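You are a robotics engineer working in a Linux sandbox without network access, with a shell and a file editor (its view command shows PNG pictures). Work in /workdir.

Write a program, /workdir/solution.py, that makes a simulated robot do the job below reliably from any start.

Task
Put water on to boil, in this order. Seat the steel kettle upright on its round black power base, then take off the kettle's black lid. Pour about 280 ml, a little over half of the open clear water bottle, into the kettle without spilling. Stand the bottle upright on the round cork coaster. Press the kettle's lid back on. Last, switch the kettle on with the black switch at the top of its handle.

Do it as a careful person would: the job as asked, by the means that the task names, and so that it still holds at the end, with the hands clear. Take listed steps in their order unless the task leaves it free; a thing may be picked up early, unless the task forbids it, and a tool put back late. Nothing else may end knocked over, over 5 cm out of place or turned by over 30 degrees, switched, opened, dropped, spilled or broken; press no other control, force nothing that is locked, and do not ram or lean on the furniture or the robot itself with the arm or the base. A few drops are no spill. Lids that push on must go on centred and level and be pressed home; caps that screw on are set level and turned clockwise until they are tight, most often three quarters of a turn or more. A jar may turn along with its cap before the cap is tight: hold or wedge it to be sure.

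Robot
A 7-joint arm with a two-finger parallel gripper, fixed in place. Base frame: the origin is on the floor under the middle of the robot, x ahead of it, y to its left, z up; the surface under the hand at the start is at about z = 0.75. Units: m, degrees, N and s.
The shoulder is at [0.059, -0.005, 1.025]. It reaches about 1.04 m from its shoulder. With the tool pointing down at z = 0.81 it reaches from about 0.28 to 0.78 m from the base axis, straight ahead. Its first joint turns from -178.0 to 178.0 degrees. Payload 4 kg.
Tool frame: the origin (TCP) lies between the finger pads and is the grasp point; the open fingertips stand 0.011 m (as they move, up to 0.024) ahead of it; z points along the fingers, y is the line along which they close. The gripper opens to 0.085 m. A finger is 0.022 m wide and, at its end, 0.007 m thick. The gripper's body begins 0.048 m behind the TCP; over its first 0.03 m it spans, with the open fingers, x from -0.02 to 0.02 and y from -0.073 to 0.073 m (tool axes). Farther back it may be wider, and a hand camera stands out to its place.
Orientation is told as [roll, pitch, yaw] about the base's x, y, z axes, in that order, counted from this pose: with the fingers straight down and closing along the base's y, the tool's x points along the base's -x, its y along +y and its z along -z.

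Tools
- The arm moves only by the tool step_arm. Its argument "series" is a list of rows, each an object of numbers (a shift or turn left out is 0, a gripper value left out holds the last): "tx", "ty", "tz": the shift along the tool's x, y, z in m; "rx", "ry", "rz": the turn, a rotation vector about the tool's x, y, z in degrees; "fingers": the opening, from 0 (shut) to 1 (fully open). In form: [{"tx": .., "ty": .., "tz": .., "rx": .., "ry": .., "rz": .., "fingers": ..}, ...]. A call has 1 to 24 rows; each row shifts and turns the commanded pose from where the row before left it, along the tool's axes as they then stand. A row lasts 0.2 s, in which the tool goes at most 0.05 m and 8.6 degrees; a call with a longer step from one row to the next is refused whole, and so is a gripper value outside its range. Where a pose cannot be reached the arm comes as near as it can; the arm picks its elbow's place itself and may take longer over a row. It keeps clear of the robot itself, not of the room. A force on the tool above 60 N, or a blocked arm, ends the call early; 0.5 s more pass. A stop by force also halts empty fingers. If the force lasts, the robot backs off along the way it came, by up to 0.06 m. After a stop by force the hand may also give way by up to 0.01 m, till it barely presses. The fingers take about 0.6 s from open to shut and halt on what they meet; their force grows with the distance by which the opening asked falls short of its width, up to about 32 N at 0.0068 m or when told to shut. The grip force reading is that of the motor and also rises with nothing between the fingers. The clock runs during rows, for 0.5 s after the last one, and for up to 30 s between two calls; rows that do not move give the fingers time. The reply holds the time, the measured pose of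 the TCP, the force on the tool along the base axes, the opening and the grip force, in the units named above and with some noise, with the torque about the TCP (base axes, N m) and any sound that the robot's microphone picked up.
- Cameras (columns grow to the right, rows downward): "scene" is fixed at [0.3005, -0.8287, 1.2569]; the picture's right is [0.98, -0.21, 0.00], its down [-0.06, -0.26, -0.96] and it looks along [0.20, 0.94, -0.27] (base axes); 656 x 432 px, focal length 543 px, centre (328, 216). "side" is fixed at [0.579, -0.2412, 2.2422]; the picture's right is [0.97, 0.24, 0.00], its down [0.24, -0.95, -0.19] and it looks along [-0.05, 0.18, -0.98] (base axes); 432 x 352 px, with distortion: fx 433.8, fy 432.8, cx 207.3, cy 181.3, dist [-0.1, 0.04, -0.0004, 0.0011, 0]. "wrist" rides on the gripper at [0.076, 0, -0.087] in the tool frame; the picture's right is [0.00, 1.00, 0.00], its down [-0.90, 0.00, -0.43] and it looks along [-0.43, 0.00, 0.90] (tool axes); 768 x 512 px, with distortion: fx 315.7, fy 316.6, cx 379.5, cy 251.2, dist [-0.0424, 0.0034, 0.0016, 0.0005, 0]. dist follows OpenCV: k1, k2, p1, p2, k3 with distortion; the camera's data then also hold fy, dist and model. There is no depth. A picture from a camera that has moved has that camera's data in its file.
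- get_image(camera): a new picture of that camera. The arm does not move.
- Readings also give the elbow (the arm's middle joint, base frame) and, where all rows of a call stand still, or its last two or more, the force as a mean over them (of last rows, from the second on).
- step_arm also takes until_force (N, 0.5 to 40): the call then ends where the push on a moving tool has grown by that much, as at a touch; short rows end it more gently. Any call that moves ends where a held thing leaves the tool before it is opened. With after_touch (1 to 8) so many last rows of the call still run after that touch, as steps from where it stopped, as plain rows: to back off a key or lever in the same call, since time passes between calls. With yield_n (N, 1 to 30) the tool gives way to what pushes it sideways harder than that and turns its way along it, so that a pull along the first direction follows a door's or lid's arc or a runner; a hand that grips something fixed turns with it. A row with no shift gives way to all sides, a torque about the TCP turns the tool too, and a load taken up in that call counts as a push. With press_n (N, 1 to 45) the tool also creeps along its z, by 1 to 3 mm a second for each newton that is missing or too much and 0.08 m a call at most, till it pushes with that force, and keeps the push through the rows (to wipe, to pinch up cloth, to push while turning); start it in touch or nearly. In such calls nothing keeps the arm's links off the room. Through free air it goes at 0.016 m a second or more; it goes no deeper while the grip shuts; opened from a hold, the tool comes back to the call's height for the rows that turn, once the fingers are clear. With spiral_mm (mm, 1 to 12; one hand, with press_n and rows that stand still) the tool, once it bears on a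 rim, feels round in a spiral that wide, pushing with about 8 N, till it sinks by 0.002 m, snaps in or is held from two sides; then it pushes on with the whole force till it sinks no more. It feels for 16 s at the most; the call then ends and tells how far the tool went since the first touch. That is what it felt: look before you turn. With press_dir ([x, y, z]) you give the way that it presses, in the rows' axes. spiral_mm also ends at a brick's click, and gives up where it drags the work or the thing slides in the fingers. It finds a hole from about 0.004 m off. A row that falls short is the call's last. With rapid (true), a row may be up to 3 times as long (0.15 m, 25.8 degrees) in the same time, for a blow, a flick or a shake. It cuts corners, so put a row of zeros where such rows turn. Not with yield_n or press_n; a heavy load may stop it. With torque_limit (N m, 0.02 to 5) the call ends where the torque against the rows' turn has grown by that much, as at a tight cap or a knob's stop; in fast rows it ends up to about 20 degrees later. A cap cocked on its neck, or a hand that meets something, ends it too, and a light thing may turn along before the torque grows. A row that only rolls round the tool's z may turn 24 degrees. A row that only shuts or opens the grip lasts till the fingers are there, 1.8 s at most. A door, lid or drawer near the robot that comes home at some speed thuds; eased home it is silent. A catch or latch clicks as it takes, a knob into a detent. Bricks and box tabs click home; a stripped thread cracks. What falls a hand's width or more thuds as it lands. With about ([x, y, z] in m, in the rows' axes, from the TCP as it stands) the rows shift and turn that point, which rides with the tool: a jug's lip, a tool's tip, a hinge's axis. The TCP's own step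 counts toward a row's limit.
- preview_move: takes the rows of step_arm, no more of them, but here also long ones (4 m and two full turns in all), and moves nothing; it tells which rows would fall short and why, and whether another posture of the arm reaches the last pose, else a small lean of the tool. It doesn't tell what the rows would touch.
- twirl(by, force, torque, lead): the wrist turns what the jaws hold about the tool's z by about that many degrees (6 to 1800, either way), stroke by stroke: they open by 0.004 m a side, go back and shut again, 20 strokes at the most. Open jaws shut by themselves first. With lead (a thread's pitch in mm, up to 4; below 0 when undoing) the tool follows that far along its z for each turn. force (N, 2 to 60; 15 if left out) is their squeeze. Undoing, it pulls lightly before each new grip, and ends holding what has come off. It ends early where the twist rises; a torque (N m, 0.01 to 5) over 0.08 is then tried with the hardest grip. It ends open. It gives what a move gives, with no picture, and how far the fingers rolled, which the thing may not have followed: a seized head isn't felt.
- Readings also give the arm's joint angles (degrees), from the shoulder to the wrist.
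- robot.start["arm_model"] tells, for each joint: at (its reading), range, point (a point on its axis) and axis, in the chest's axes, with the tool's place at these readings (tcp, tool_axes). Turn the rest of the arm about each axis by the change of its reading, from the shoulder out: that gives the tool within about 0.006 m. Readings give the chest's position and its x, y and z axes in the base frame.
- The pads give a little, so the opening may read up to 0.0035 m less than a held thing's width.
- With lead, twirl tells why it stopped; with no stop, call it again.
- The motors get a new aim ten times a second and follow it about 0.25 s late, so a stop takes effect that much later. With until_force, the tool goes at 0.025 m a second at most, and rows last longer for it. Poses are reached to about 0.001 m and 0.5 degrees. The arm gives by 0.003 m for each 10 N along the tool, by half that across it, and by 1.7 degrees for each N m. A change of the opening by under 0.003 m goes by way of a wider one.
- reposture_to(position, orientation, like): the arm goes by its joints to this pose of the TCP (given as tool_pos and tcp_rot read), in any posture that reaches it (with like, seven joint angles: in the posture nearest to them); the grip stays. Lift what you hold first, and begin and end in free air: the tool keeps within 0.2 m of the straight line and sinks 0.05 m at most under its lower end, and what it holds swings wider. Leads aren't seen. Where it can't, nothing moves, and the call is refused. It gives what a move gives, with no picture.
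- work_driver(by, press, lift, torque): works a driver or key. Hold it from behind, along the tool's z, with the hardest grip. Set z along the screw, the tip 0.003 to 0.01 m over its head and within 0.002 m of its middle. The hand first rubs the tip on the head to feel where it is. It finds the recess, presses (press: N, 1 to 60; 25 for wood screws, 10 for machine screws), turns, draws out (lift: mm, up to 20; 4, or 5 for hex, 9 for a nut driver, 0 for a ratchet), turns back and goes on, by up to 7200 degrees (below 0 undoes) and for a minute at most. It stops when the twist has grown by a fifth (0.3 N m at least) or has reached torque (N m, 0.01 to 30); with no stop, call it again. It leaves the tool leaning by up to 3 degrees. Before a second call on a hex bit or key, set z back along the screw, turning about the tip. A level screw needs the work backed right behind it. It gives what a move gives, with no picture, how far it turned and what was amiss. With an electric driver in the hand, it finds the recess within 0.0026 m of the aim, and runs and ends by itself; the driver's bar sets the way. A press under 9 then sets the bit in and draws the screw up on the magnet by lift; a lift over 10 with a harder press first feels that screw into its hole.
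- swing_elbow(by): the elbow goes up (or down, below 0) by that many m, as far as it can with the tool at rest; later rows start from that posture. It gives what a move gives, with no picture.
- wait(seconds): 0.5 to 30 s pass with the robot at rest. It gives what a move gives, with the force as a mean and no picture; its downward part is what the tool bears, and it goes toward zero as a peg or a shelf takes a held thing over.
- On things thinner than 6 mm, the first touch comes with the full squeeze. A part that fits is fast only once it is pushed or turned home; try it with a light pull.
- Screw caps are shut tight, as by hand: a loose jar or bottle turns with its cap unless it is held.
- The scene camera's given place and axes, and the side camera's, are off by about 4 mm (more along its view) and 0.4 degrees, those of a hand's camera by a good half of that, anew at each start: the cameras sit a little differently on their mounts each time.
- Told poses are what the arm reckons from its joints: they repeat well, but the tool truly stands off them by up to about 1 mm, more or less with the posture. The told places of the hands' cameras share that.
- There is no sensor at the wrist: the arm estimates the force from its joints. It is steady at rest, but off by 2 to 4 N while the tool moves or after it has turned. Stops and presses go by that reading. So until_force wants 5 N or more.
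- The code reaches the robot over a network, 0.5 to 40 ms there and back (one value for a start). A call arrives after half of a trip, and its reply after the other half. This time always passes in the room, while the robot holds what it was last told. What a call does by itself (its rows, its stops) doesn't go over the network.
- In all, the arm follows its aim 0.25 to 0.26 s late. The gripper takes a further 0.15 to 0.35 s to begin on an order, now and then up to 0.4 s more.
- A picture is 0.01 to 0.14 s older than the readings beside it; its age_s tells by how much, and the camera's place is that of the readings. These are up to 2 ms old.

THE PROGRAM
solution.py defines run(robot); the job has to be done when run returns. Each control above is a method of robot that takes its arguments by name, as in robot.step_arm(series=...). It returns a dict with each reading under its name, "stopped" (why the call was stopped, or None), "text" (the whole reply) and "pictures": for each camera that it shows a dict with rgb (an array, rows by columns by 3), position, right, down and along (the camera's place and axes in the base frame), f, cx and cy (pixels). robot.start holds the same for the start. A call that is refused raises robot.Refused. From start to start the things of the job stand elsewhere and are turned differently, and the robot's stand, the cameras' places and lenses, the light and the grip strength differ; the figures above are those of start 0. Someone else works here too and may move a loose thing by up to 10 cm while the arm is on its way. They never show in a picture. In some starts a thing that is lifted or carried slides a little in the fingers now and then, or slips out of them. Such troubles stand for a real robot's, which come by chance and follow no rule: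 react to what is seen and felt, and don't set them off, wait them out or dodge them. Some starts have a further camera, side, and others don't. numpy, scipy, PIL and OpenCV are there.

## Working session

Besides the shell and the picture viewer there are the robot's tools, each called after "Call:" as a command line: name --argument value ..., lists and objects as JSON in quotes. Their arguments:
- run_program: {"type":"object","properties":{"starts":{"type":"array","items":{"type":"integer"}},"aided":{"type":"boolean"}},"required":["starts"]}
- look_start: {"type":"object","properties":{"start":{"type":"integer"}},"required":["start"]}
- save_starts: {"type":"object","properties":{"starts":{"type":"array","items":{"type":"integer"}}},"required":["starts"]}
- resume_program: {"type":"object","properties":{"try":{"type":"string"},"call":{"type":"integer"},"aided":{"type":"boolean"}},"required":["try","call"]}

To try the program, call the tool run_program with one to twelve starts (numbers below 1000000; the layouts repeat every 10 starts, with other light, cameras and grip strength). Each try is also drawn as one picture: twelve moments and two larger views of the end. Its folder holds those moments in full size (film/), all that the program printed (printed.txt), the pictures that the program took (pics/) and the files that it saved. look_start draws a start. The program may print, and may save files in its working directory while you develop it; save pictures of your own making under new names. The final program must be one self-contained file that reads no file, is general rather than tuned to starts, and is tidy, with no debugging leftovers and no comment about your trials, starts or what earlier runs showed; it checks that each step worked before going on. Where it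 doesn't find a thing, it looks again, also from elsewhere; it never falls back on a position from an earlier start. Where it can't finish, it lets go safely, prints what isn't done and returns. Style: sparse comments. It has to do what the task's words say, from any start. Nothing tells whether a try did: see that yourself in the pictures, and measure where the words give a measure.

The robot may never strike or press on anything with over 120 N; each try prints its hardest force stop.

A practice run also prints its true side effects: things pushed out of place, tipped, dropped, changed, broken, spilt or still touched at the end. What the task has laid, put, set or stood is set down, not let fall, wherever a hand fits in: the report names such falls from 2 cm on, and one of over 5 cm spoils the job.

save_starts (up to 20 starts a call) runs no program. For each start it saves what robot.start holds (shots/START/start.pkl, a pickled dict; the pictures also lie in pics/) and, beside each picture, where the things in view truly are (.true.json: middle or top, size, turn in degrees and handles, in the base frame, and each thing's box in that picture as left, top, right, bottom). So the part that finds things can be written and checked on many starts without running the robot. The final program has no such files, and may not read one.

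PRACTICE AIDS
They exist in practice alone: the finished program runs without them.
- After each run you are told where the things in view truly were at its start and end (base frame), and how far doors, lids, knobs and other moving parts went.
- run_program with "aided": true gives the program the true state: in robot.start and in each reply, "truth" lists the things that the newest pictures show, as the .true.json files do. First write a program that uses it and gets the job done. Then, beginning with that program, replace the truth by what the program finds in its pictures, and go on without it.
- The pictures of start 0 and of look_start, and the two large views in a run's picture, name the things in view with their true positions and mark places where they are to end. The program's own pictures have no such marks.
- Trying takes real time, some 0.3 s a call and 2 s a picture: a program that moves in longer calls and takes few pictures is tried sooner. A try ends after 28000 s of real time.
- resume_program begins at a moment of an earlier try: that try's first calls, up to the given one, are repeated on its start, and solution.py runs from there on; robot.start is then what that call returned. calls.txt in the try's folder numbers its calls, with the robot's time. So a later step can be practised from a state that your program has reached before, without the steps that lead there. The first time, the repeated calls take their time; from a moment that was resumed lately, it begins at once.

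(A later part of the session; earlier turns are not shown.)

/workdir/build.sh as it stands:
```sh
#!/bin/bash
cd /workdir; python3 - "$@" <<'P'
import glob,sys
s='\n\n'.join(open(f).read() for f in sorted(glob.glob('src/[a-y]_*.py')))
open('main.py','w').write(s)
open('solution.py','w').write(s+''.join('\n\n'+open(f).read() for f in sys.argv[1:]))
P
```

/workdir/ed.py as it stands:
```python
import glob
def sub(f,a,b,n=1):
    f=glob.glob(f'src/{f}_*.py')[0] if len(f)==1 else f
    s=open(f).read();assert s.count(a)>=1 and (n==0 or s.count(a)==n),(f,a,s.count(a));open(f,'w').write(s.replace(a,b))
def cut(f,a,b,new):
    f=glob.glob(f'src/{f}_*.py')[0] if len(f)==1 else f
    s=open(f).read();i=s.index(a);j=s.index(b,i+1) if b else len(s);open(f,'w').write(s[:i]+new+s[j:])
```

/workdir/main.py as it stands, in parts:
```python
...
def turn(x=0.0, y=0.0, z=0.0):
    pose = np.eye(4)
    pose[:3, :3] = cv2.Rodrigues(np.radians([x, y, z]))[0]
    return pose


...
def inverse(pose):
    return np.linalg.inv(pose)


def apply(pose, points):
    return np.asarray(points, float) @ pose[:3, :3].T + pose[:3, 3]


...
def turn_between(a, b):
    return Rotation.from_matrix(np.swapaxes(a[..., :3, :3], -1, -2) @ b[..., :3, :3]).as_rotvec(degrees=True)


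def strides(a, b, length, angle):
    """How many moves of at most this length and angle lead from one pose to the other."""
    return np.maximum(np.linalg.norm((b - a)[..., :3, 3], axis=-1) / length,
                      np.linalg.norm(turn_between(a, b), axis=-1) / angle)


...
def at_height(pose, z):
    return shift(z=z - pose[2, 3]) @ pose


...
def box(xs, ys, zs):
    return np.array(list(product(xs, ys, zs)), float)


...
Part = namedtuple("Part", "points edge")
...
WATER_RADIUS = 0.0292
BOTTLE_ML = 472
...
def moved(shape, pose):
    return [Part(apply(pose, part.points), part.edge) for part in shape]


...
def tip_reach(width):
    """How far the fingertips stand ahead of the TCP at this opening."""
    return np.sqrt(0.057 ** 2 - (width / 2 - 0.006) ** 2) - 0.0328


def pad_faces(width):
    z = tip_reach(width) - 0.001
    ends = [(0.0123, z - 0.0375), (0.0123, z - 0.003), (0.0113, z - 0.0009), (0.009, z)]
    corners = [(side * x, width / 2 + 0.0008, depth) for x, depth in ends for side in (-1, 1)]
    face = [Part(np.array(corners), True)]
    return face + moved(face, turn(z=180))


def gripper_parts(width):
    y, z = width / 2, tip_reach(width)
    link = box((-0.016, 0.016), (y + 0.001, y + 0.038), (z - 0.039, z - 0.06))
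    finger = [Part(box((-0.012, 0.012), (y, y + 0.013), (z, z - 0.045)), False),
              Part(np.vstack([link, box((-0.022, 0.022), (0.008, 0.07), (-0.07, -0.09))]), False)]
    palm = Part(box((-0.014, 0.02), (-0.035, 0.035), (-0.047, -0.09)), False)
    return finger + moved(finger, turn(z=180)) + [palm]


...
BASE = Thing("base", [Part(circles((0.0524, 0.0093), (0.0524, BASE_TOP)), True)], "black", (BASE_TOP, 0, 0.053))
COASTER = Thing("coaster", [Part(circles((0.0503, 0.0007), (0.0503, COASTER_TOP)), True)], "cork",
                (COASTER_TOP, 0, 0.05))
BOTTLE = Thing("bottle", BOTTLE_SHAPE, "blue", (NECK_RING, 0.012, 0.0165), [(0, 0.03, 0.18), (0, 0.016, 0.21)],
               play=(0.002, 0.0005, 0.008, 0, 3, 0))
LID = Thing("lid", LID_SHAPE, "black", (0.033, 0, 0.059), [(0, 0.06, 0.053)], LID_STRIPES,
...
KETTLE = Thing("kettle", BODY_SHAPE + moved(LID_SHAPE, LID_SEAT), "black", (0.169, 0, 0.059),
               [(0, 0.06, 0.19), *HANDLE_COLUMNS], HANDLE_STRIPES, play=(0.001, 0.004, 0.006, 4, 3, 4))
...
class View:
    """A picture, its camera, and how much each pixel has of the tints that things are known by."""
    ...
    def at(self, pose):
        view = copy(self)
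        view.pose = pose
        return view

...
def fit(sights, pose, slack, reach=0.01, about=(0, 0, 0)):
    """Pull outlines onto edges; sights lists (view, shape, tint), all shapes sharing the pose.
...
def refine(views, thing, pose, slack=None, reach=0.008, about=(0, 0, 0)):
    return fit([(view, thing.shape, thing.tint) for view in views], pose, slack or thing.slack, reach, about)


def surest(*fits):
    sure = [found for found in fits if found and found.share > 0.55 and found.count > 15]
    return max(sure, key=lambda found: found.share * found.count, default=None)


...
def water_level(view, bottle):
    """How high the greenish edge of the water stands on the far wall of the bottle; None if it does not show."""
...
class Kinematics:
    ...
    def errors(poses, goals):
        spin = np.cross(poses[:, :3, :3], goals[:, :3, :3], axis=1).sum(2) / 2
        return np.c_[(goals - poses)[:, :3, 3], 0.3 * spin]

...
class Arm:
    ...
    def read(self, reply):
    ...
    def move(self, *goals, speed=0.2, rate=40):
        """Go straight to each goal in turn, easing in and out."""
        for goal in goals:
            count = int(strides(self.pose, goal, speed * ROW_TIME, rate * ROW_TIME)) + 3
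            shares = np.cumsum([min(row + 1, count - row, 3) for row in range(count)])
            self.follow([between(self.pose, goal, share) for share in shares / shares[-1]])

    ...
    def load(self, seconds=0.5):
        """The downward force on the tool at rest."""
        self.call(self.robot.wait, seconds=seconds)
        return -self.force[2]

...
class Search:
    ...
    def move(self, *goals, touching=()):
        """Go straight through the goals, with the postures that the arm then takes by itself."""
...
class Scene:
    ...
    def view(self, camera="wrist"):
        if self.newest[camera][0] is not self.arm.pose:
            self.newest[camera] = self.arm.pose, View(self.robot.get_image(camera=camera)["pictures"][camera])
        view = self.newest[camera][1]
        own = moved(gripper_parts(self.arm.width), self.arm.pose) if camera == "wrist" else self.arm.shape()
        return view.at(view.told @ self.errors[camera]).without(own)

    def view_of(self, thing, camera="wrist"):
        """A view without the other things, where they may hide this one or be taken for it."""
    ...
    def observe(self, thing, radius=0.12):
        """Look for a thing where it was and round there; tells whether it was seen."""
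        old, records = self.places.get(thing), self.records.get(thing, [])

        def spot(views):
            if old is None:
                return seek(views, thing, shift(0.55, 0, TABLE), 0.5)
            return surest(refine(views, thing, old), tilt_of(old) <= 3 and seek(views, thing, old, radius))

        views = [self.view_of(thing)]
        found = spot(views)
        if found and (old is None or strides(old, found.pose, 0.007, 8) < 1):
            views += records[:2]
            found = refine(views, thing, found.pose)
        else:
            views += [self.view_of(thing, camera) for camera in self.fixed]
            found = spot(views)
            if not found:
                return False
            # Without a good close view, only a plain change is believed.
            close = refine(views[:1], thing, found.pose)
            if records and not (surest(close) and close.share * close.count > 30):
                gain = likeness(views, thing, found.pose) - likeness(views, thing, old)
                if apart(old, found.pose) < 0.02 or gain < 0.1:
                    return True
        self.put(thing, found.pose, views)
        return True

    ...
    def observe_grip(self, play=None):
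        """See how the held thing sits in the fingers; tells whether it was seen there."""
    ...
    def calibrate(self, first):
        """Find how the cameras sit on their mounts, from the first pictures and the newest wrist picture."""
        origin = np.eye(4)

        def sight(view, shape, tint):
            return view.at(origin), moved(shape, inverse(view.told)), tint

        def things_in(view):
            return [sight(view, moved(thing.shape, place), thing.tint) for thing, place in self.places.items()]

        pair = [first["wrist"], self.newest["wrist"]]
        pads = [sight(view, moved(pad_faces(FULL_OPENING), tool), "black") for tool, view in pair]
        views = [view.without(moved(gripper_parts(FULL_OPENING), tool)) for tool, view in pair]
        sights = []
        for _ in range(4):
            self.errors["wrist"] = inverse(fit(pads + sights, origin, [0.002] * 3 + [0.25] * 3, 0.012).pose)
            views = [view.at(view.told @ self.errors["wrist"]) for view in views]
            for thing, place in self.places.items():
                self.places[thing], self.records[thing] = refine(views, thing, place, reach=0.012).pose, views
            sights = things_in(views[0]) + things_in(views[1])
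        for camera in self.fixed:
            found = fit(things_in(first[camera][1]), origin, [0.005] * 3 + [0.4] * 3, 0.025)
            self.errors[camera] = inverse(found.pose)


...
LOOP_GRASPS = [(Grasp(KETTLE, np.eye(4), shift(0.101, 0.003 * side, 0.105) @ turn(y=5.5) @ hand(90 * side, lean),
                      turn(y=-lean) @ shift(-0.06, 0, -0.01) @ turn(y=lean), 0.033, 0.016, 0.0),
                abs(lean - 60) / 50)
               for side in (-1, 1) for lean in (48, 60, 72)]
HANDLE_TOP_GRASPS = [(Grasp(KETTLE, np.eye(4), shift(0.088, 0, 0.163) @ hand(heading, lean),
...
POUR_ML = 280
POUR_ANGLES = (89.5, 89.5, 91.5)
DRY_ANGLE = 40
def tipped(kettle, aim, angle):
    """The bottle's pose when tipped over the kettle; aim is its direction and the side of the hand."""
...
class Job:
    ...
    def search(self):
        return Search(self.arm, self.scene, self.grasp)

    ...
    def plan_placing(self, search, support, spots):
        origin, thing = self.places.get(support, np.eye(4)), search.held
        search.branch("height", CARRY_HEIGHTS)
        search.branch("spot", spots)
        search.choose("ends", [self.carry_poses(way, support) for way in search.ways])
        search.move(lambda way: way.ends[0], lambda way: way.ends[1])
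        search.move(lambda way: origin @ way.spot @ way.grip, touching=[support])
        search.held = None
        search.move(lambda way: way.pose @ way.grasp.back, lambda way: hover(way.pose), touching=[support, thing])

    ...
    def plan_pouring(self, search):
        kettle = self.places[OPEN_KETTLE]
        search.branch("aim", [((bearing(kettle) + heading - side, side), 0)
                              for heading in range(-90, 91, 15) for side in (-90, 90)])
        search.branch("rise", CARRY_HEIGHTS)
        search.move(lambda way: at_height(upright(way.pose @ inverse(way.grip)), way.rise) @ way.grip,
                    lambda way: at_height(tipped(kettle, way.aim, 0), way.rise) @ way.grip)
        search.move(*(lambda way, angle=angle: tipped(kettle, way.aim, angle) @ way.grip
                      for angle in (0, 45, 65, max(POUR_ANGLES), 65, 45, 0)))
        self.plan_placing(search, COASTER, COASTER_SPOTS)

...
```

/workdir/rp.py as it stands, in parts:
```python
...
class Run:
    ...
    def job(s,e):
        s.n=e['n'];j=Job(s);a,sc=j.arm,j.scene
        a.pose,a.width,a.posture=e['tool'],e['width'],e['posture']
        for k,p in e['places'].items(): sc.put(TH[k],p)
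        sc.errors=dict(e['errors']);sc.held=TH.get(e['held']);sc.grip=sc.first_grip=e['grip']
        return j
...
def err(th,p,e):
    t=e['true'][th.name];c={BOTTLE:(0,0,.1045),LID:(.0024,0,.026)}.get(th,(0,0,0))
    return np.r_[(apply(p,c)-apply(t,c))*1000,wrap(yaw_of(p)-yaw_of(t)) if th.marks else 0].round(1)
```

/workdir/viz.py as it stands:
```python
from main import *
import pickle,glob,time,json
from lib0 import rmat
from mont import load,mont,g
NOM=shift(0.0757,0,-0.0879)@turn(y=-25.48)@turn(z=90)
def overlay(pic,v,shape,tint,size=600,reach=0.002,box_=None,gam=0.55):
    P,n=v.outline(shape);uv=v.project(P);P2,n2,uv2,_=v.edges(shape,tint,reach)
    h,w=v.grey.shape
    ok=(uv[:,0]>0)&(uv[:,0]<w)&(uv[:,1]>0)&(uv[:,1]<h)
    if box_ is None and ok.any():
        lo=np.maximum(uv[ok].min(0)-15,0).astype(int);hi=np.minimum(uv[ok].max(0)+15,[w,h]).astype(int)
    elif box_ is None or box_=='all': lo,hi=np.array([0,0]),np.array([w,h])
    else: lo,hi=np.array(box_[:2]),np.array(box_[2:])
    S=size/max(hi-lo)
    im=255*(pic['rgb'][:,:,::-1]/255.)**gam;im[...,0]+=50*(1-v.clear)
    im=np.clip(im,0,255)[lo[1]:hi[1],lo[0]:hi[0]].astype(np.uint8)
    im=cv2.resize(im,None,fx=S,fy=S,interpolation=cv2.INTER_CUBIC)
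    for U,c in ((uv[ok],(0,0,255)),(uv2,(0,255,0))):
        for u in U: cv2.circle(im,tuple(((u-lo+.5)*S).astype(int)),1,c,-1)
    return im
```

```bash
cd /workdir && cat dbg.py lg.sh rp.py t26.py t28.py; ls
```

```text
# ===== DEBUG (not part of the final program) =====
import time as _time, traceback as _tb, sys as _sys
np.set_printoptions(suppress=True, linewidth=200, precision=4)
_T = {}; _S = SimpleNamespace(n=0, t=0, job=None, last={}, pics=0, what=None)
def _true(thing):
    try:
        if thing in (KETTLE, OPEN_KETTLE):
            k, s = _T['steel kettle'], _T['kettle switch']
            A = np.array([(0.0275,0,0.089),(0.1005,0,0.105),(0.0795,0,0.179)]); B = np.array([k['centre'],k['handles'][0],s['pivot']])
            if k['tilt'] == 0:
                return shift(*k['centre']) @ turn(z=k['yaw']) @ shift(-0.0275, 0, -0.089)
            R = Rotation.align_vectors(np.vstack([B-B.mean(0),0.1*np.array(s['axis'])]),np.vstack([A-A.mean(0),[0,0.1,0]]))[0].as_matrix()
            return frame(B.mean(0)-R@A.mean(0), R.T)
        if thing is BASE: return shift(*_T['kettle baseT']['top']) @ shift(z=-BASE_TOP)
        if thing is COASTER: return shift(*_T['coasterT']['top']) @ shift(z=-COASTER_TOP)
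        if thing is BOTTLE: return shift(*_T['water bottle']['centre']) @ shift(z=-0.1045)
        if thing is LID:
            l = _T['kettle lid']; return shift(*l['centre']) @ turn(z=l['yaw']) @ shift(-0.0024, 0, -0.026)
    except KeyError:
        return None
def _ps(p): return f"{(p[:3,3]).round(4)} yaw {yaw_of(p):.1f} tilt {tilt_of(p):.1f}"
def _err(thing, p):
    t = _true(thing)
    if t is None: return ''
    c = {BOTTLE: (0, 0, 0.1045), LID: (0.0024, 0, 0.026)}.get(thing, (0, 0, 0))
    name = {BOTTLE: 'water bottle', LID: 'kettle lid', KETTLE: 'steel kettle', OPEN_KETTLE: 'steel kettle'}.get(thing)
    return f" ERR {((apply(p, c) - apply(t, c))*1000).round(1)}" + (f" dyaw {wrap(yaw_of(p)-yaw_of(t)):.1f}" if thing.marks else '') + (f" truetilt {_T[name]['tilt']}" if name else '')
class _Robot:
    def __init__(s, r):
        s.r = r; s.start = r.start; s.Refused = r.Refused; s.take(r.start)
    def take(s, o):
        tr = o.get('truth')
        if isinstance(tr, dict): tr = tr.get('things', tr)
        for t in tr or []:
            k = t['name'] + ('T' if 'top' in t else ''); p = np.array(t.get('centre', t.get('top')))
            held = _S.job and _S.job.grasp and {KETTLE: ('steel kettle', 'kettle switch', 'kettle lid', 'steel kettleT'), LID: ('kettle lid',), BOTTLE: ('water bottle',)}[_S.job.grasp.thing] or ()
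            if k in _S.last and k not in held and np.linalg.norm(p - _S.last[k]) > 0.004: print(f"   !! {k} moved {_S.last[k]} -> {p} tilt {t.get('tilt')} yaw {t.get('yaw')}")
            _T[k] = t; _S.last[k] = p
    def __getattr__(s, name):
        def f(**k):
            o = getattr(s.r, name)(**k); _S.n += 1; _S.t = o.get('t', _S.t); s.take(o)
            if _S.job and _S.job.grasp: _S.what = {KETTLE: 'steel kettle', LID: 'kettle lid', BOTTLE: 'water bottle'}[_S.job.grasp.thing]
            h = _T.get(_S.what); h = f"T{h['centre']}/{h['yaw']:.0f}/{h['tilt']}".replace(',', '') if h else ''
            if 'tool_pos' in o:
                ex = {a: b for a, b in o.items() if a not in ('stopped','text','t','tool_pos','tcp_rot','wrist_force','torque','gripper_width','finger_force','joint angles','elbow','chest position','chest axes','truth','pictures',"joints allow a turn about the tool's z of",'stops so far')}
                print(f"  #{_S.n} t{o['t']:.1f} {name[:4]}{len(k.get('series', ''))} p{np.round(o['tool_pos'],4)} F{np.round(o['wrist_force'],1)} w{o['gripper_width']:.4f}/{o['finger_force']:.0f} q{np.round(o['joint angles']).astype(int)} {h} {o.get('heard') or ''} {o['stopped'] or ''}")
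            else: print(f"  #{_S.n} {name} {k.get('camera','')}")
            return o
        return f
def _wrap(cls, name, after=None, before=None):
    old = getattr(cls, name)
    def f(self, *a, **k):
        if before: before(self, *a)
        r = old(self, *a, **k)
        if after: after(self, r, *a)
        return r
    f.__name__ = name; f.__doc__ = old.__doc__
    setattr(cls, name, f)
_fits = []
_refine = refine
def refine(*a, **k):
    r = _refine(*a, **k); _fits.append(f"{len(a[0])}v {r.share:.2f}/{r.count}"); return r
def _fl():
    s = ' '.join(_fits if len(_fits) < 3 else [_fits[0], f'..{len(_fits)}..', _fits[-1]]); _fits.clear(); return s
def _keep(sc, kind, thing):
    import pickle
    with open('log.pkl', 'ab') as f:
        pickle.dump(dict(n=_S.n, kind=kind, thing=thing.name, places={t.name: p for t, p in sc.places.items()}, errors=sc.errors, tool=sc.arm.pose, width=sc.arm.width, posture=sc.arm.posture,
                         held=sc.held and sc.held.name, grip=sc.grip, true={t.name: _true(t) for t in (KETTLE, OPEN_KETTLE, LID, BASE, COASTER, BOTTLE)}, told={c: v[1].told for c, v in sc.newest.items()}, T=dict(_T)), f)
_wrap(Scene, 'observe', lambda s, r, th, *a: print(f" observe {th.name} {r} [{_fl()}] " + (_ps(s.places[th]) + _err(th, s.places[th]) if th in s.places else '')), lambda s, th, *a: _keep(s, 'observe', th))
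_wrap(Scene, 'stance', lambda s, r, th, *a: print(f" stance {th.name} [{_fl()}] {_ps(r)}{_err(th, r)}"))
def _g(s, r, *a):
    d = _S.job.grasp.grip @ inverse(s.grip); p = s.arm.pose @ inverse(s.grip)
    print(f" grip {s.held.name} {r} [{_fl()}] slid {((s.grip-_S.job.grasp.grip)[:3,3]*1000).round(1)} rot {turn_between(np.eye(4), d).round(1)} tilt {tilt_of(p):.1f}{_err(s.held, p)}")
_wrap(Scene, 'observe_grip', _g, lambda s, *a: _keep(s, 'grip', s.held))
def _c(s, r, f):
    _fl()
    for c, e in s.errors.items(): print(' calib', c, (e[:3,3]*1000).round(1), turn_between(np.eye(4), e).round(2))
    for th, p in s.places.items(): print(' calibrated', th.name, _ps(p), _err(th, p))
_wrap(Scene, 'calibrate', _c)
def _b(s, r):
    d = {k: (v if np.isscalar(v) or k == 'aim' else np.round(v).astype(int) if k == 'posture' else _ps(v) if k in ('spot', 'touch') else f"{yaw_of(v.offset @ v.grip @ turn(x=180)):.0f}/{180-tilt_of(v.grip):.0f}") for k, v in vars(r).items() if k not in ('pose', 'grip', 'ends', 'entry', 'cost') and v is not None}
    print(f" plan cost {s.costs.min():.2f} of {len(s.costs)} cpu {_time.process_time()-s.t0:.1f} {d}")
_wrap(Search, 'best', _b)
_wrap(Search, '__init__', before=lambda s, *a: setattr(s, 't0', _time.process_time()))
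_wrap(Job, '__init__', lambda s, r, *a: setattr(_S, 'job', s))
for _n in ('survey', 'seat_kettle', 'twist_kettle', 'open_kettle', 'pour', 'stand_bottle', 'close_kettle', 'switch_on', 'recover', 'find_astray'):
    if hasattr(Job, _n): _wrap(Job, _n, before=lambda s, *a, n=_n: print(f"== {n} t={_S.t}"))
_run = run
def run(robot):
    import contextlib
    with open('log.txt', 'w', buffering=1) as f, contextlib.redirect_stdout(f):
        try: _run(_Robot(robot))
        except Exception: print(_tb.format_exc())
        print('END t', _S.t, 'calls', _S.n, 'switch', _T.get('kettle switch', {}).get('now'))
    print(''.join(l for l in open('log.txt') if not l.startswith((' ', '==')))[-700:])
#!/bin/bash
# lg.sh run [pattern]; Q=1 keeps joints
grep . runs/$1/log.txt | grep -v get_image | sed -E "s/\{'stopped in row.*//; s/stopped in row ([0-9]+): the force on the tool changed.*/TOUCH\1/; s/np.float64//g; s/array//g; s/ +/ /g; s/\[ /[/g; s/ \]/]/g; s/ yaw -0.0 tilt 0.0//; s/ tilt 0.0//; s/truetilt/tt/; s/observe/obs/; s/ True//; s/\{?.mean force.?: \[[^]]*\]//; s/'//g; s/\b0\././g" | ( [ -z "$Q" ] && sed -E 's/ q\[[^]]*\]//; s/posture: \([^)]*\)//' || cat ) | grep -E "${2:-.}" | cut -c1-${W:-150}
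# offline replay of logged observations
from viz import *
import main,re,os,sys
np.set_printoptions(suppress=True,linewidth=180,precision=4)
TH={t.name:t for t in (KETTLE,OPEN_KETTLE,LID,BASE,COASTER,BOTTLE)}
class Run:
    Refused=ValueError
    def __init__(s,name):
        s.d='runs/'+name;s.name=name;s.log=[]
        with open(s.d+'/log.pkl','rb') as f:
            try:
                while 1: s.log.append(pickle.load(f))
            except EOFError: pass
        calls=[int(l.split()[0][1:]) for l in open(s.d+'/log.txt') if 'get_image' in l and l.strip().startswith('#')]
        fs=[f for f in sorted(glob.glob(s.d+'/pics/*.png')) if '/000_' not in f]
        s.files=dict(zip(calls,fs));n=int(name.split('start')[1])
        s.start=pickle.load(open(f'shots/{n if os.path.exists(f"shots/{n}") else n%10}/start.pkl','rb'))
        if os.path.exists(s.d+'/start.pkl'): s.start=pickle.load(open(s.d+'/start.pkl','rb'))
        s.start['pictures']={f[f.rindex('_')+1:-4]:load(f) for f in glob.glob(s.d+'/pics/000_*.png') or fs[:3]}
    def near(s,n):
        lo=n
        while lo in s.files: lo-=1
        hi=n+1
        while hi in s.files: hi+=1
        out={s.files[i][s.files[i].rindex('_')+1:-4]:s.files[i] for i in range(lo+1,hi)}
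        return out if n else {c:s.d+f'/pics/000_{c}.png' for c in s.start['pictures']}
    def get_image(s,camera):
        f=s.near(s.n).get(camera)
        p=load(f) if f else {**s.start['pictures'][camera],'position':np.array([0,0,-9.]),'along':np.array([0,0,-1.]),'right':np.array([1.,0,0]),'down':np.array([0,-1.,0])}
        return {'pictures':{camera:p}}
    def job(s,e):
        s.n=e['n'];j=Job(s);a,sc=j.arm,j.scene
        a.pose,a.width,a.posture=e['tool'],e['width'],e['posture']
        for k,p in e['places'].items(): sc.put(TH[k],p)
        sc.errors=dict(e['errors']);sc.held=TH.get(e['held']);sc.grip=sc.first_grip=e['grip']
        return j
    def pic(s,c='wrist'): return s.get_image(c)['pictures'][c]
def err(th,p,e):
    t=e['true'][th.name];c={BOTTLE:(0,0,.1045),LID:(.0024,0,.026)}.get(th,(0,0,0))
    return np.r_[(apply(p,c)-apply(t,c))*1000,wrap(yaw_of(p)-yaw_of(t)) if th.marks else 0].round(1)
# replay all observe calls with chained records; report big errors
from rp import *
import collections
E=collections.defaultdict(list)
for name in sys.argv[1:]:
    r=Run(os.path.basename(name));rec={};pl={}
    for e in r.log:
        th=TH[e['thing']]
        if e['kind']=='grip':
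            for t in (th,KETTLE,OPEN_KETTLE) if th is not BOTTLE else (th,): rec.pop(t,None);pl.pop(t,None)
            continue
        if e['n']<5 or (os.environ.get('T') and th.name not in os.environ['T']): continue
        j=r.job(e);sc=j.scene
        if th in (BASE,COASTER) and th not in rec:
            r.n=2;v=View(r.pic());r.n=e['n'];rec[th]=[v.at(v.told@sc.errors['wrist']).without(moved(gripper_parts(.085),v.told@inverse(NOM)))]
        if th in pl: sc.places[th]=pl[th]
        sc.records[th]=rec.get(th,[]);ok=sc.observe(th);rec[th]=sc.records[th];pl[th]=sc.places[th]
        x=err(th,pl[th],e);d=np.hypot(*x[:2]);E[th.name].append(d)
        if d>5 or abs(x[3])>4: print(r.name,e['n'],th.name,ok,x)
for k,v in E.items(): print(k,len(v),np.percentile(v,[50,90,100]).round(1))
from rp import *
from scipy.optimize import least_squares
S=[]
for n in range(40):
    st=pickle.load(open(f'shots/{n}/start.pkl','rb'));v=View(st['pictures']['wrist']);v.tints={'black':v.tints['black']};v.rgb=None
    tool=Arm(SimpleNamespace(start=st)).pose;S.append((v.at(np.eye(4)),inverse(v.told)@tool,st['pictures']['wrist']if n<4 else None))
def pads(p):
    hw,y0,t,zf,zb,a,b=p
    ends=[(hw,zb),(hw,zf-b),(hw-.3*a,zf-.3*b),(hw-a,zf)]
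    f=[Part(np.array([(s*x,.0425+y0+y,z) for x,z in ends for s in(-1,1) for y in (0,t)]),True)]
    return f+moved(f,turn(z=180))
p=np.array([.011,0,.0012,.0107,-.027,.002,.002])
def sd(uv,poly):
    h=cv2.convexHull(poly.astype(np.float32),returnPoints=False).ravel();c=poly[h];s=np.roll(c,-1,0)-c;n=np.c_[s[:,1],-s[:,0]];n/=np.linalg.norm(n,axis=1)[:,None]+1e-9
    return (uv@n.T-(n*c).sum(1)).max(1)
for it in range(4):
    F=[fit([(v,moved(pads(p),T),'black')],np.eye(4),(.003,.003,.005,0,0,.25),.012) for v,T,_ in S]
    o=np.array([inverse(f.pose)[:3,3]*1000 for f in F]);print((p*1000).round(2),o.mean(0).round(2),o.std(0).round(2),np.percentile([f.share for f in F],[0,10,50]).round(2))
    U=[v.edges(moved(pads(p),f.pose@T),'black',.001)[2] for (v,T,_),f in zip(S,F)]
    free=[0,2,3,4,5,6]
    def res(x):
        q=p.copy();q[free]+=x[:6]/1000;P=pads(q)
        return np.concatenate([np.minimum(*[sd(u,v.project(apply(shift(*x[6+3*i:9+3*i]/1000)@f.pose@T,part.points))) for part in P]) for i,((v,T,_),f,u) in enumerate(zip(S,F,U))]+[x*.3,(o-x[6:].reshape(-1,3)).mean(0)[1:2]*10])
    r=least_squares(res,np.zeros(6+120),loss='cauchy',f_scale=.5,diff_step=None,max_nfev=6);p[free]+=r.x[:6]/1000
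print((p*1000).round(2))
mont([overlay(pic,v,moved(pads(p),f.pose@T),'black',size=900) for (v,T,pic),f in list(zip(S,F))[:2]],'v/a.png',2)
M4.npy
ba.py
build.sh
dbg.py
e1.py
e2.py
ed.py
fake.py
lg.sh
lib0.py
log.txt
main.py
mkexp.py
mont.py
pics
rp.py
runs
sh.py
shots
solution.py
src
start0
t1.py
t10.py
t11.py
t12.py
t13.py
t14.py
t15.py
t16.py
t17.py
t18.py
t19.py
t2.py
t20.py
t21.py
t22.py
t23.py
t24.py
t25.py
t26.py
t27.py
t28.py
t3.py
t4.py
t5.py
t6.py
t7.py
t8.py
t9.py
v
viz.py
```

```bash
cd /workdir && cp -r src src_bak5 && cat > e_1.py <<'E'
from ed import *
cut('b','def pad_faces','def gripper_parts','''def pad_faces(width):
    tip = tip_reach(width)
    ends = [(0.0109, tip - 0.0374), (0.0109, tip - 0.0042), (0.0095, tip - 0.0013), (0.0063, tip - 0.0001)]
    pad = [Part(np.vstack([box((-x, x), (width / 2, width / 2 + 0.0016), (z,)) for x, z in ends]), True)]
    return pad + moved(pad, turn(z=180))


''')
sub('f','[0.002] * 3 + [0.25] * 3','[0.002, 0.002, 0.004] + [0.25] * 3')
sub('b','play=(0.002, 0.0005, 0.008, 0, 3, 0)','play=(0, 0, 0.008, 1, 3, 0)')
sub('g','POUR_ANGLES = (89.5, 89.5, 91.5)','POUR_ANGLES = (88.8, 89.5, 91.5)')
E
python3 e_1.py; ./build.sh dbg.py; python3 -c "
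import main;print(main.tip_reach(.085))"; cat t27.py; cat t22.py; cat t18.py; ls runs | sed 's/_start.*//' | uniq -c | tr '\n' ' '; ls runs | tail -3; ls runs/$(ls runs | tail -1)
```

```text
0.010980703511935481
from rp import *
import inspect
ims=[]
for name in sys.argv[1:]:
    r=Run(os.path.basename(name));e=[e for e in r.log if e['n']>4][0];j=r.job(e);sc=j.scene
    p=r.start['pictures']['wrist'];v=View(p);tool=v.told@inverse(NOM);o=[]
    s=[(v.at(np.eye(4)),moved(pad_faces(.085),inverse(v.told)@tool),'black')]
    for z in (-.008,0,.008):
        f=fit(s,shift(z=z),(.003,.003,.01,0,0,.25),.012);o.append(f'{(inverse(f.pose)[:3,3]*1000).round(1)} {f.share:.2f}')
    print(r.name,(sc.errors['wrist'][:3,3]*1000).round(1),*o)
    ims.append(overlay(p,v.at(v.told@sc.errors['wrist']),moved(pad_faces(.085),tool),'black',size=900))
mont(ims[:4],'v/a.png',2)
import glob,re,sys
for d in sorted(sum((glob.glob(f'runs/{a}*') for a in sys.argv[1:]),[])):
    try: L=open(d+'/log.txt').read().split('== open_kettle')[0].split('\n')
    except: continue
    g=None;ev=[];ff=None;prev=''
    for l in L:
        m=re.search(r"'grasp': '([-\d/]+)'",l)
        if m: g=m[1]
        m=re.search(r'w0\.01[456]\d/(\d+)',l)
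        if m: ff=m[1]
        if "pop" in l and '#' in l:
            w0,w1=[float(re.search(r' w([\d.]+)',x)[1]) for x in (prev,l)];z0,z1=[float(re.search(r'p\[([^]]*)\]',x)[1].split()[2]) for x in (prev,l)]
            ev.append(g+(' close' if w1<w0-.005 else ' open' if w1>w0+.005 else f' move z{z0:.3f}->{z1:.3f}'))
        if ' w0.' in l: prev=l
    print(d[5:],g,ff,*ev)
from rp import *
def level(view, bottle, half=60, dx=0):
    levels = np.arange(0.055, 0.15, 0.0005)
    a = np.radians(np.linspace(-half, half, 61))
    arcs = np.array([np.c_[dx+0.029 * np.cos(a), 0.029 * np.sin(a), np.full(len(a), z)] for z in levels])
    c = np.log(view.sample(view.rgb, view.project(apply(bottle, arcs))) + 0.05)
    s = -np.median(ndimage.gaussian_filter(c[...,1]-c[...,0], (3, 2), order=(1, 0)), 1)
    i=s.argmax();far=np.abs(levels-levels[i])>.006
    return s[i]*1000,levels[i]*1000,s[far].max()*1000,dx*1000
for name in sys.argv[1:]:
    r=Run(os.path.basename(name));out=[]
    es=[e for e in r.log if e['thing']=='bottle'];gi=[i for i,e in enumerate(es) if e['kind']=='grip']
    for e in (es[gi[1]],es[gi[-3]]):
        j=r.job(e);j.scene.observe_grip();v=j.scene.view();B=j.arm.pose@inverse(j.scene.grip)
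        out.append('%.0f: %.1f /%.0f'%level(v,B)[:3])
    out.append('%.0f: %.1f /%.0f dx %.1f'%max(level(v,B,100,d) for d in np.arange(-.01,.01,.0005)))
    f=refine([j.scene.view_of(BOTTLE)],BOTTLE,B,(0.003,0.0005,0.008,0,3,0),.004,j.scene.grip[:3,3])
    out.append(f"tt {e['T']['water bottle']['tilt']} err {(apply(inverse(B),e['T']['water bottle']['centre'])*1000)[0]:.1f} pitch {turn_between(B,f.pose)[1]:.1f}")
    e=es[gi[-1]+1];j=r.job(e);j.scene.observe(BOTTLE);out.append('stand %.0f: %.1f /%.0f'%level(j.scene.view(),j.places[BOTTLE])[:3])
    print(r.name,' | '.join(out))
      1 002       1 003       1 004       2 005       1 006       1 007       1 008       1 009       1 010       4 012       6 013      10 014       1 015       1 016       1 017       1 018       1 019       1 020      10 021 021_start117
021_start118
021_start119
calls.txt
film
film.png
log.pkl
log.txt
pics
printed.txt
solution.py
```

```bash
cd /workdir && cat > t29.py <<'E'
# replay the survey + calibration
from rp import *
R=[]
for name in sys.argv[1:]:
    r=Run(os.path.basename(name));es=[e for e in r.log if e['n']<5 and e['kind']=='observe'];e=es[0]
    r.n=e['n'];j=Job(r);a,sc=j.arm,j.scene;a.pose,a.width,a.posture=e['tool'],e['width'],e['posture']
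    ok=[sc.observe(t,.25) for t in (KETTLE,BASE,BOTTLE,COASTER)]
    if not all(ok): print(r.name,ok);continue
    sc.calibrate(j.first_views);old=[e for e in r.log if e['n']>4][0]
    x=[err(t,sc.places[t],es[-1]) for t in (KETTLE,BASE,BOTTLE,COASTER)];y=[err(t,old['places'][t.name],es[-1]) for t in (KETTLE,BASE,BOTTLE,COASTER)]
    R.append([[np.hypot(*v[:2]) for v in x],[np.hypot(*v[:2]) for v in y]])
    # ring in the hand, before the pour
    g=[e for e in r.log if e['kind']=='grip' and e['thing']=='bottle']
    o=''
    if g:
        for E in (g[0]['errors'],sc.errors):
            k=r.job(g[0]);k.scene.errors=dict(E);B=k.arm.pose@inverse(k.scene.grip)
            f=refine([k.scene.view_of(BOTTLE)],BOTTLE,B,(.01,.01,.01,0,0,0),.01);o+=f' {(apply(inverse(B),apply(f.pose,(0,0,0)))*1000).round(1)}'
    print(r.name,(old['errors']['wrist'][:3,3]*1000).round(1),(sc.errors['wrist'][:3,3]*1000).round(1),np.round(R[-1][1],1),np.round(R[-1][0],1),o)
    pickle.dump(sc.errors,open(r.d+'/err2.pkl','wb'))
print(np.mean(R,0).round(2),np.max(R,0).round(1))
E
python3 t29.py runs/021* runs/014*
```

```text
021_start100 [ 0.9 -1.2  0.5] [ 2.1 -1.6  0.9] [0.4 0.3 2.  1.1] [1.1 0.3 2.2 1.1]  [ 0.4  0.1 -0.4] [ 1.  -1.  -0.5]
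021_start111 [-0.1  2.2  3. ] [0.7 3.1 3.8] [0.9 3.  0.6 1.2] [2.7 3.7 1.4 1.4]  [ 4.2  0.9 -1.6] [ 4.   0.1 -2.8]
021_start112 [-2.7  2.1  3.1] [-0.8  2.9  6.3] [1.7 1.8 4.1 1.2] [1.6 1.6 0.7 2. ]  [-3.9  0.8  1.2] [-2.3 -1.  -1.7]
021_start113 [-1.6 -0.4 -2.7] [-2.4 -0.4 -1.4] [1.  0.5 0.7 1.8] [0.7 0.9 1.2 1.6]  [ 3.1 -1.4 -0.6] [ 3.9 -0.6 -1.6]
021_start114 [ 1.4 -0.2  0.9] [ 2.2 -0.8  1.6] [1.7 2.6 2.6 0.7] [1.3 2.7 3.4 1.8]  [ 5.  -0.1 -4. ] [ 5.9 -0.9 -4.3]
021_start115 [-2.7  0.5  0.8] [-1.9 -0.7  1.2] [1.4 0.7 0.3 0.9] [0.5 0.6 0.6 1. ]  [ 3.1 -0.6 -3.1] [ 4.3 -1.4 -2.7]
021_start116 [ 0.9  0.4 -3.5] [ 0.6  0.7 -3.1] [0.8 2.4 0.7 2.1] [0.9 1.8 0.8 1.8]  [ 5.4 -1.6 -3.5] [ 5.5 -1.2 -3.9]
021_start117 [-1.5 -0.1 -4.6] [-1.3 -0.  -4.4] [0.7 0.8 1.3 1.1] [0.6 0.8 0.9 1.1]  [ 4.9 -0.7 -3.2] [ 4.9 -1.  -3.4]
021_start118 [ 2.6 -0.6  3.4] [3.1 0.8 5.9] [0.3 0.4 0.9 2.5] [0.4 0.8 0.6 1.5]  [-1.5  0.7  1. ] [-0.9  0.2 -1.6]
021_start119 [1.2 0.1 0.9] [ 0.3 -1.6  1.5] [2.3 1.7 0.4 1.1] [1.7 1.2 0.9 0.4]  [ 5.1 -0.1 -3. ] [ 6.8  0.6 -2.5]
014_start100 [ 1.  -1.1  0.3] [ 2.  -1.5  0.9] [0.7 0.7 2.  1.6] [1.1 0.7 2.5 1.4]  [ 1.6  1.6 -2. ] [ 2.3  0.7 -2.3]
014_start101 [0.1 0.7 0.9] [1.2 0.9 3.7] [1.1 1.8 3.4 2.9] [2.5 3.4 2.3 1.3]  [-0.9  1.5 -1.7] [ 0.7  0.5 -4.1]
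014_start102 [0.  0.5 1.5] [-0.7  1.   2.8] [1.1 1.9 3.4 0.9] [1.6 2.3 1.8 1.5]  [-1.6 -0.9 -0.2] [-1.1 -0.2 -1.5]
014_start103 [-0.4  0.2  0.2] [ 1.3 -0.   2.5] [0.6 2.2 2.7 1. ] [1.3 1.7 1.3 0.1]  [-4.3  1.   0.3] [-2.6 -0.4 -1.3]
014_start104 [-2.3 -1.  -3. ] [-1.9 -1.  -0.7] [0.5 0.8 3.1 1. ] [0.9 0.1 0.4 1.2]  [-0.7  0.3 -0.5] [ 0.8 -0.1 -2.3]
014_start105 [-0.9 -1.7 -4.8] [-1.8 -0.3 -4.4] [1.4 1.6 1.6 0.3] [1.7 1.9 1.6 0.2]  [ 3.1 -0.2 -3.3] [ 2.2  0.7 -4.3]
014_start106 [ 1.5 -1.8 -2.6] [ 2.  -0.2 -1.5] [0.8 0.4 1.4 0.8] [1.  0.9 1.1 1.1]  [ 1.6  0.8 -2.1] [ 1.   0.4 -3.9]Traceback (most recent call last):
  File "/workdir/t29.py", line 10, in <module>
    x=[err(t,sc.places[t],es[-1]) for t in (KETTLE,BASE,BOTTLE,COASTER)];y=[err(t,old['places'][t.name],es[-1]) for t in (KETTLE,BASE,BOTTLE,COASTER)]
                                                                                  ~~~~~~~~~~~~~^^^^^^^^
KeyError: 'kettle'
```

```bash
cd /workdir && sed -i 's/(.01,.01,.01,0,0,0)/(.01,.01,0,0,0,0)/; s/;old=\[e for e in r.log if e\[.n.\]>4\]\[0\]/;old=[e for e in r.log if e["n"]>4][0]\n    if "kettle" not in old["places"]: continue/' t29.py && python3 t29.py runs/021* runs/014* | sed -E 's/^([^ ]+) \[[^]]*\] \[[^]]*\] \[[^]]*\] \[[^]]*\]/\1/'
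```

```text
021_start100  [-0.3  0.1  0. ] [ 0.1 -1.1  0. ]
021_start111  [0.5 1.6 0. ] [-3.1  1.9  0. ]
021_start112  [-1.1 -0.2 -0. ] [-6.4 -1.3  0. ]
021_start113  [ 2.  -1.4  0. ] [ 1.2 -0.5  0. ]
021_start114  [-2.3  0.2  0. ] [-2.3 -3.2  0. ]
021_start115  [-3.1 -1.8  0. ] [-1.  -2.3  0. ]
021_start116  [-1.1 -0.   0. ] [-1.5  0.3  0. ]
021_start117  [-1.  1.  0.] [-1.2  0.7  0. ]
021_start118  [0.8 0.1 0. ] [-4.2  0.9  0. ]
021_start119  [-0.6 -0.2  0. ] [2.1 0.5 0. ]
014_start100  [-1.8  2.2  0. ] [-1.5  1.3  0. ]
014_start101  [-3.8  2.1 -0. ] [-7.1  2.5 -0. ]
014_start102  [-1.9 -0.9  0. ] [-3.7  0.3  0. ]
014_start103  [-3.8  1.1 -0. ] [-4.6 -0.3 -0. ]
014_start104  [-1.6  0.3  0. ] [-2.9  1.   0. ]
014_start105  [-2.3 -1.8  0. ] [-4.9  2.9  0. ]
014_start106  [-1.9  1.6  0. ] [-5.2  0.6  0. ]
014_start108  [-3.5  2.3  0. ] [-4.2  2.3  0. ]
014_start109  [-0.4  2.   0. ] [-3.7 -1.1  0. ]
[[1.26 1.44 1.33 1.31]
 [1.02 1.46 1.85 1.63]] [[2.7 3.7 3.4 2.6]
 [2.3 3.5 4.1 6.6]]
```

```bash
cd /workdir && cat > t30.py <<'E'
# level reading spread for calibration variants
from rp import *
import collections
R=collections.defaultdict(list)
for name in sys.argv[1:]:
    r=Run(os.path.basename(name));g=[e for e in r.log if e['kind']=='grip' and e['thing']=='bottle']
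    L=open(r.d+'/log.txt').read()
    if 'About' not in L: continue
    n=int(re.findall(r'#(\d+)',L[:L.index('About')])[-1]);last=[e for e in g if e['n']<=n][-1]
    E2=pickle.load(open(r.d+'/err2.pkl','rb'));E0={**E2,'wrist':np.eye(4)}
    for k,E in (('old',g[0]['errors']),('new',E2),('none',E0),('ring',E2)):
        j=r.job(g[0]);sc=j.scene;sc.errors=dict(E)
        if k=='ring':
            v=sc.view_of(BOTTLE);p=View(r.start['pictures']['wrist']);I=np.eye(4)
            s=[(p.at(I),moved(pad_faces(.085),inverse(NOM)),'black'),(v.at(I),moved(BOTTLE.shape,inverse(v.told)@j.arm.pose@inverse(sc.grip)),'blue')]
            E={**E,'wrist':inverse(fit(s,inverse(E['wrist']),(.002,.002,.004,0,0,0),.008).pose)};sc.errors=dict(E)
        sc.observe_grip((.001,.001,.002,0,0,0));grip=sc.grip
        j=r.job(last);sc=j.scene;sc.errors=dict(E);sc.grip=grip;sc.observe_grip()
        l=water_level(sc.view(),j.arm.pose@inverse(sc.grip));R[k].append(BOTTLE_ML-1e6*np.pi*WATER_RADIUS**2*l if l else np.nan)
        R[k+' rx'].append(turn_between(inverse(grip),inverse(sc.grip))[0])
for k,v in R.items(): print(k,np.round(v,1),np.nanstd(v).round(1))
E
python3 t30.py runs/021*
```

```text
old [288.5 284.5 340.7 297.9 312.6 285.8 292.5 296.5 303.2] 16.6
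old rx [-0.5 -0.5 -0.2 -0.  -0.2  0.9  0.1  0.2  0.1] 0.4
new [288.5 284.5 316.6 296.5 312.6 288.5 292.5 292.5 303.2] 10.6
new rx [-0.5  0.4  0.5 -0.1 -0.1  0.8  0.1  0.2  0. ] 0.4
none [288.5 287.2   nan 283.2 315.3 267.1 260.4 326.  303.2] 21.1
none rx [-0.5 -0.4  1.1  0.5 -0.2  1.  -0.1 -0.5  0. ] 0.6
ring [288.5 283.2 312.6 299.2 322.  308.6 292.5 291.2 312.6] 12.5
ring rx [-0.5  0.4  0.4 -0.1 -0.2  0.1  0.1  0.2  0.1] 0.3
```

```bash
cd /workdir && cat > e_2.py <<'E'
from ed import *
sub('f','''        if found and (old is None or strides(old, found.pose, 0.007, 8) < 1):
            views += records[:2]
            found = refine(views, thing, found.pose)
''','''        if found and (old is None or strides(old, found.pose, 0.007, 360 if records else 8) < 1):
            views += records[:2]
            found = refine(views, thing, found.pose)
            if records and strides(old, found.pose, 1, 8) > 1:
                unturned = refine(views, thing, old)
                found = found if merit(found) > 1.15 * merit(unturned) else unturned
''')
sub('f','close.share * close.count > 30','merit(close) > 30')
sub('c','''def surest(*fits):''','''def merit(found):
    return found.share * found.count


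def surest(*fits):''')
sub('c','key=lambda found: found.share * found.count','key=merit')
sub('g','''        search.move(lambda way: way.ends[0], lambda way: way.ends[1])
''','''        search.move(lambda way: way.ends[0], touching=self.places)
        search.move(lambda way: way.ends[1])
''')
sub('g','''way.rise) @ way.grip,
                    lambda way: at_height(tipped(kettle, way.aim, 0), way.rise) @ way.grip)''','''way.rise) @ way.grip,
                    touching=self.places)
        search.move(lambda way: at_height(tipped(kettle, way.aim, 0), way.rise) @ way.grip)''')
sub('g','''0.033, 0.016, 0.0),
                abs(lean - 60) / 50)
               for side in (-1, 1) for lean in (48, 60, 72)]''','''0.033, 0.016, 0.0), cost)
               for side in (-1, 1) for lean, cost in ((48, 2.5), (58, 0), (72, 0.2))]''')
E
python3 e_2.py; ./build.sh dbg.py; python3 t26.py runs/021*; python3 t22.py 021
```

```text
021_start100 13 kettle True [-0.4  0.3  0.  54.9]
021_start111 13 kettle True [  1.3   0.2   0.  -29.4]
021_start114 8 kettle True [-5.9  1.4  0.  -3.2]
021_start115 13 kettle True [ -2.2   1.7   0.  -29.6]
021_start117 15 kettle True [-0.2  0.8  0.  28.8]
kettle 145 [1.3 2.7 6.1]
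base 51 [1.3 1.8 3. ]
lid 46 [0.7 1.6 1.9]
open kettle 57 [1.6 2.8 4.4]
bottle 54 [1.1 3.  4.3]
coaster 28 [1.5 2.  2.5]
021_start100 90/48 24 90/48 close
021_start111 -90/48 22
021_start112 -90/60 33 -90/48 close
021_start113 -90/48 31 -90/48 move z0.855->0.876
021_start114 -90/60 35
021_start115 -90/48 21 -90/48 move z0.875->0.971
021_start116 -90/48 30
021_start117 90/48 34
021_start118 -90/48 26 -90/48 open
021_start119 -90/48 37
```

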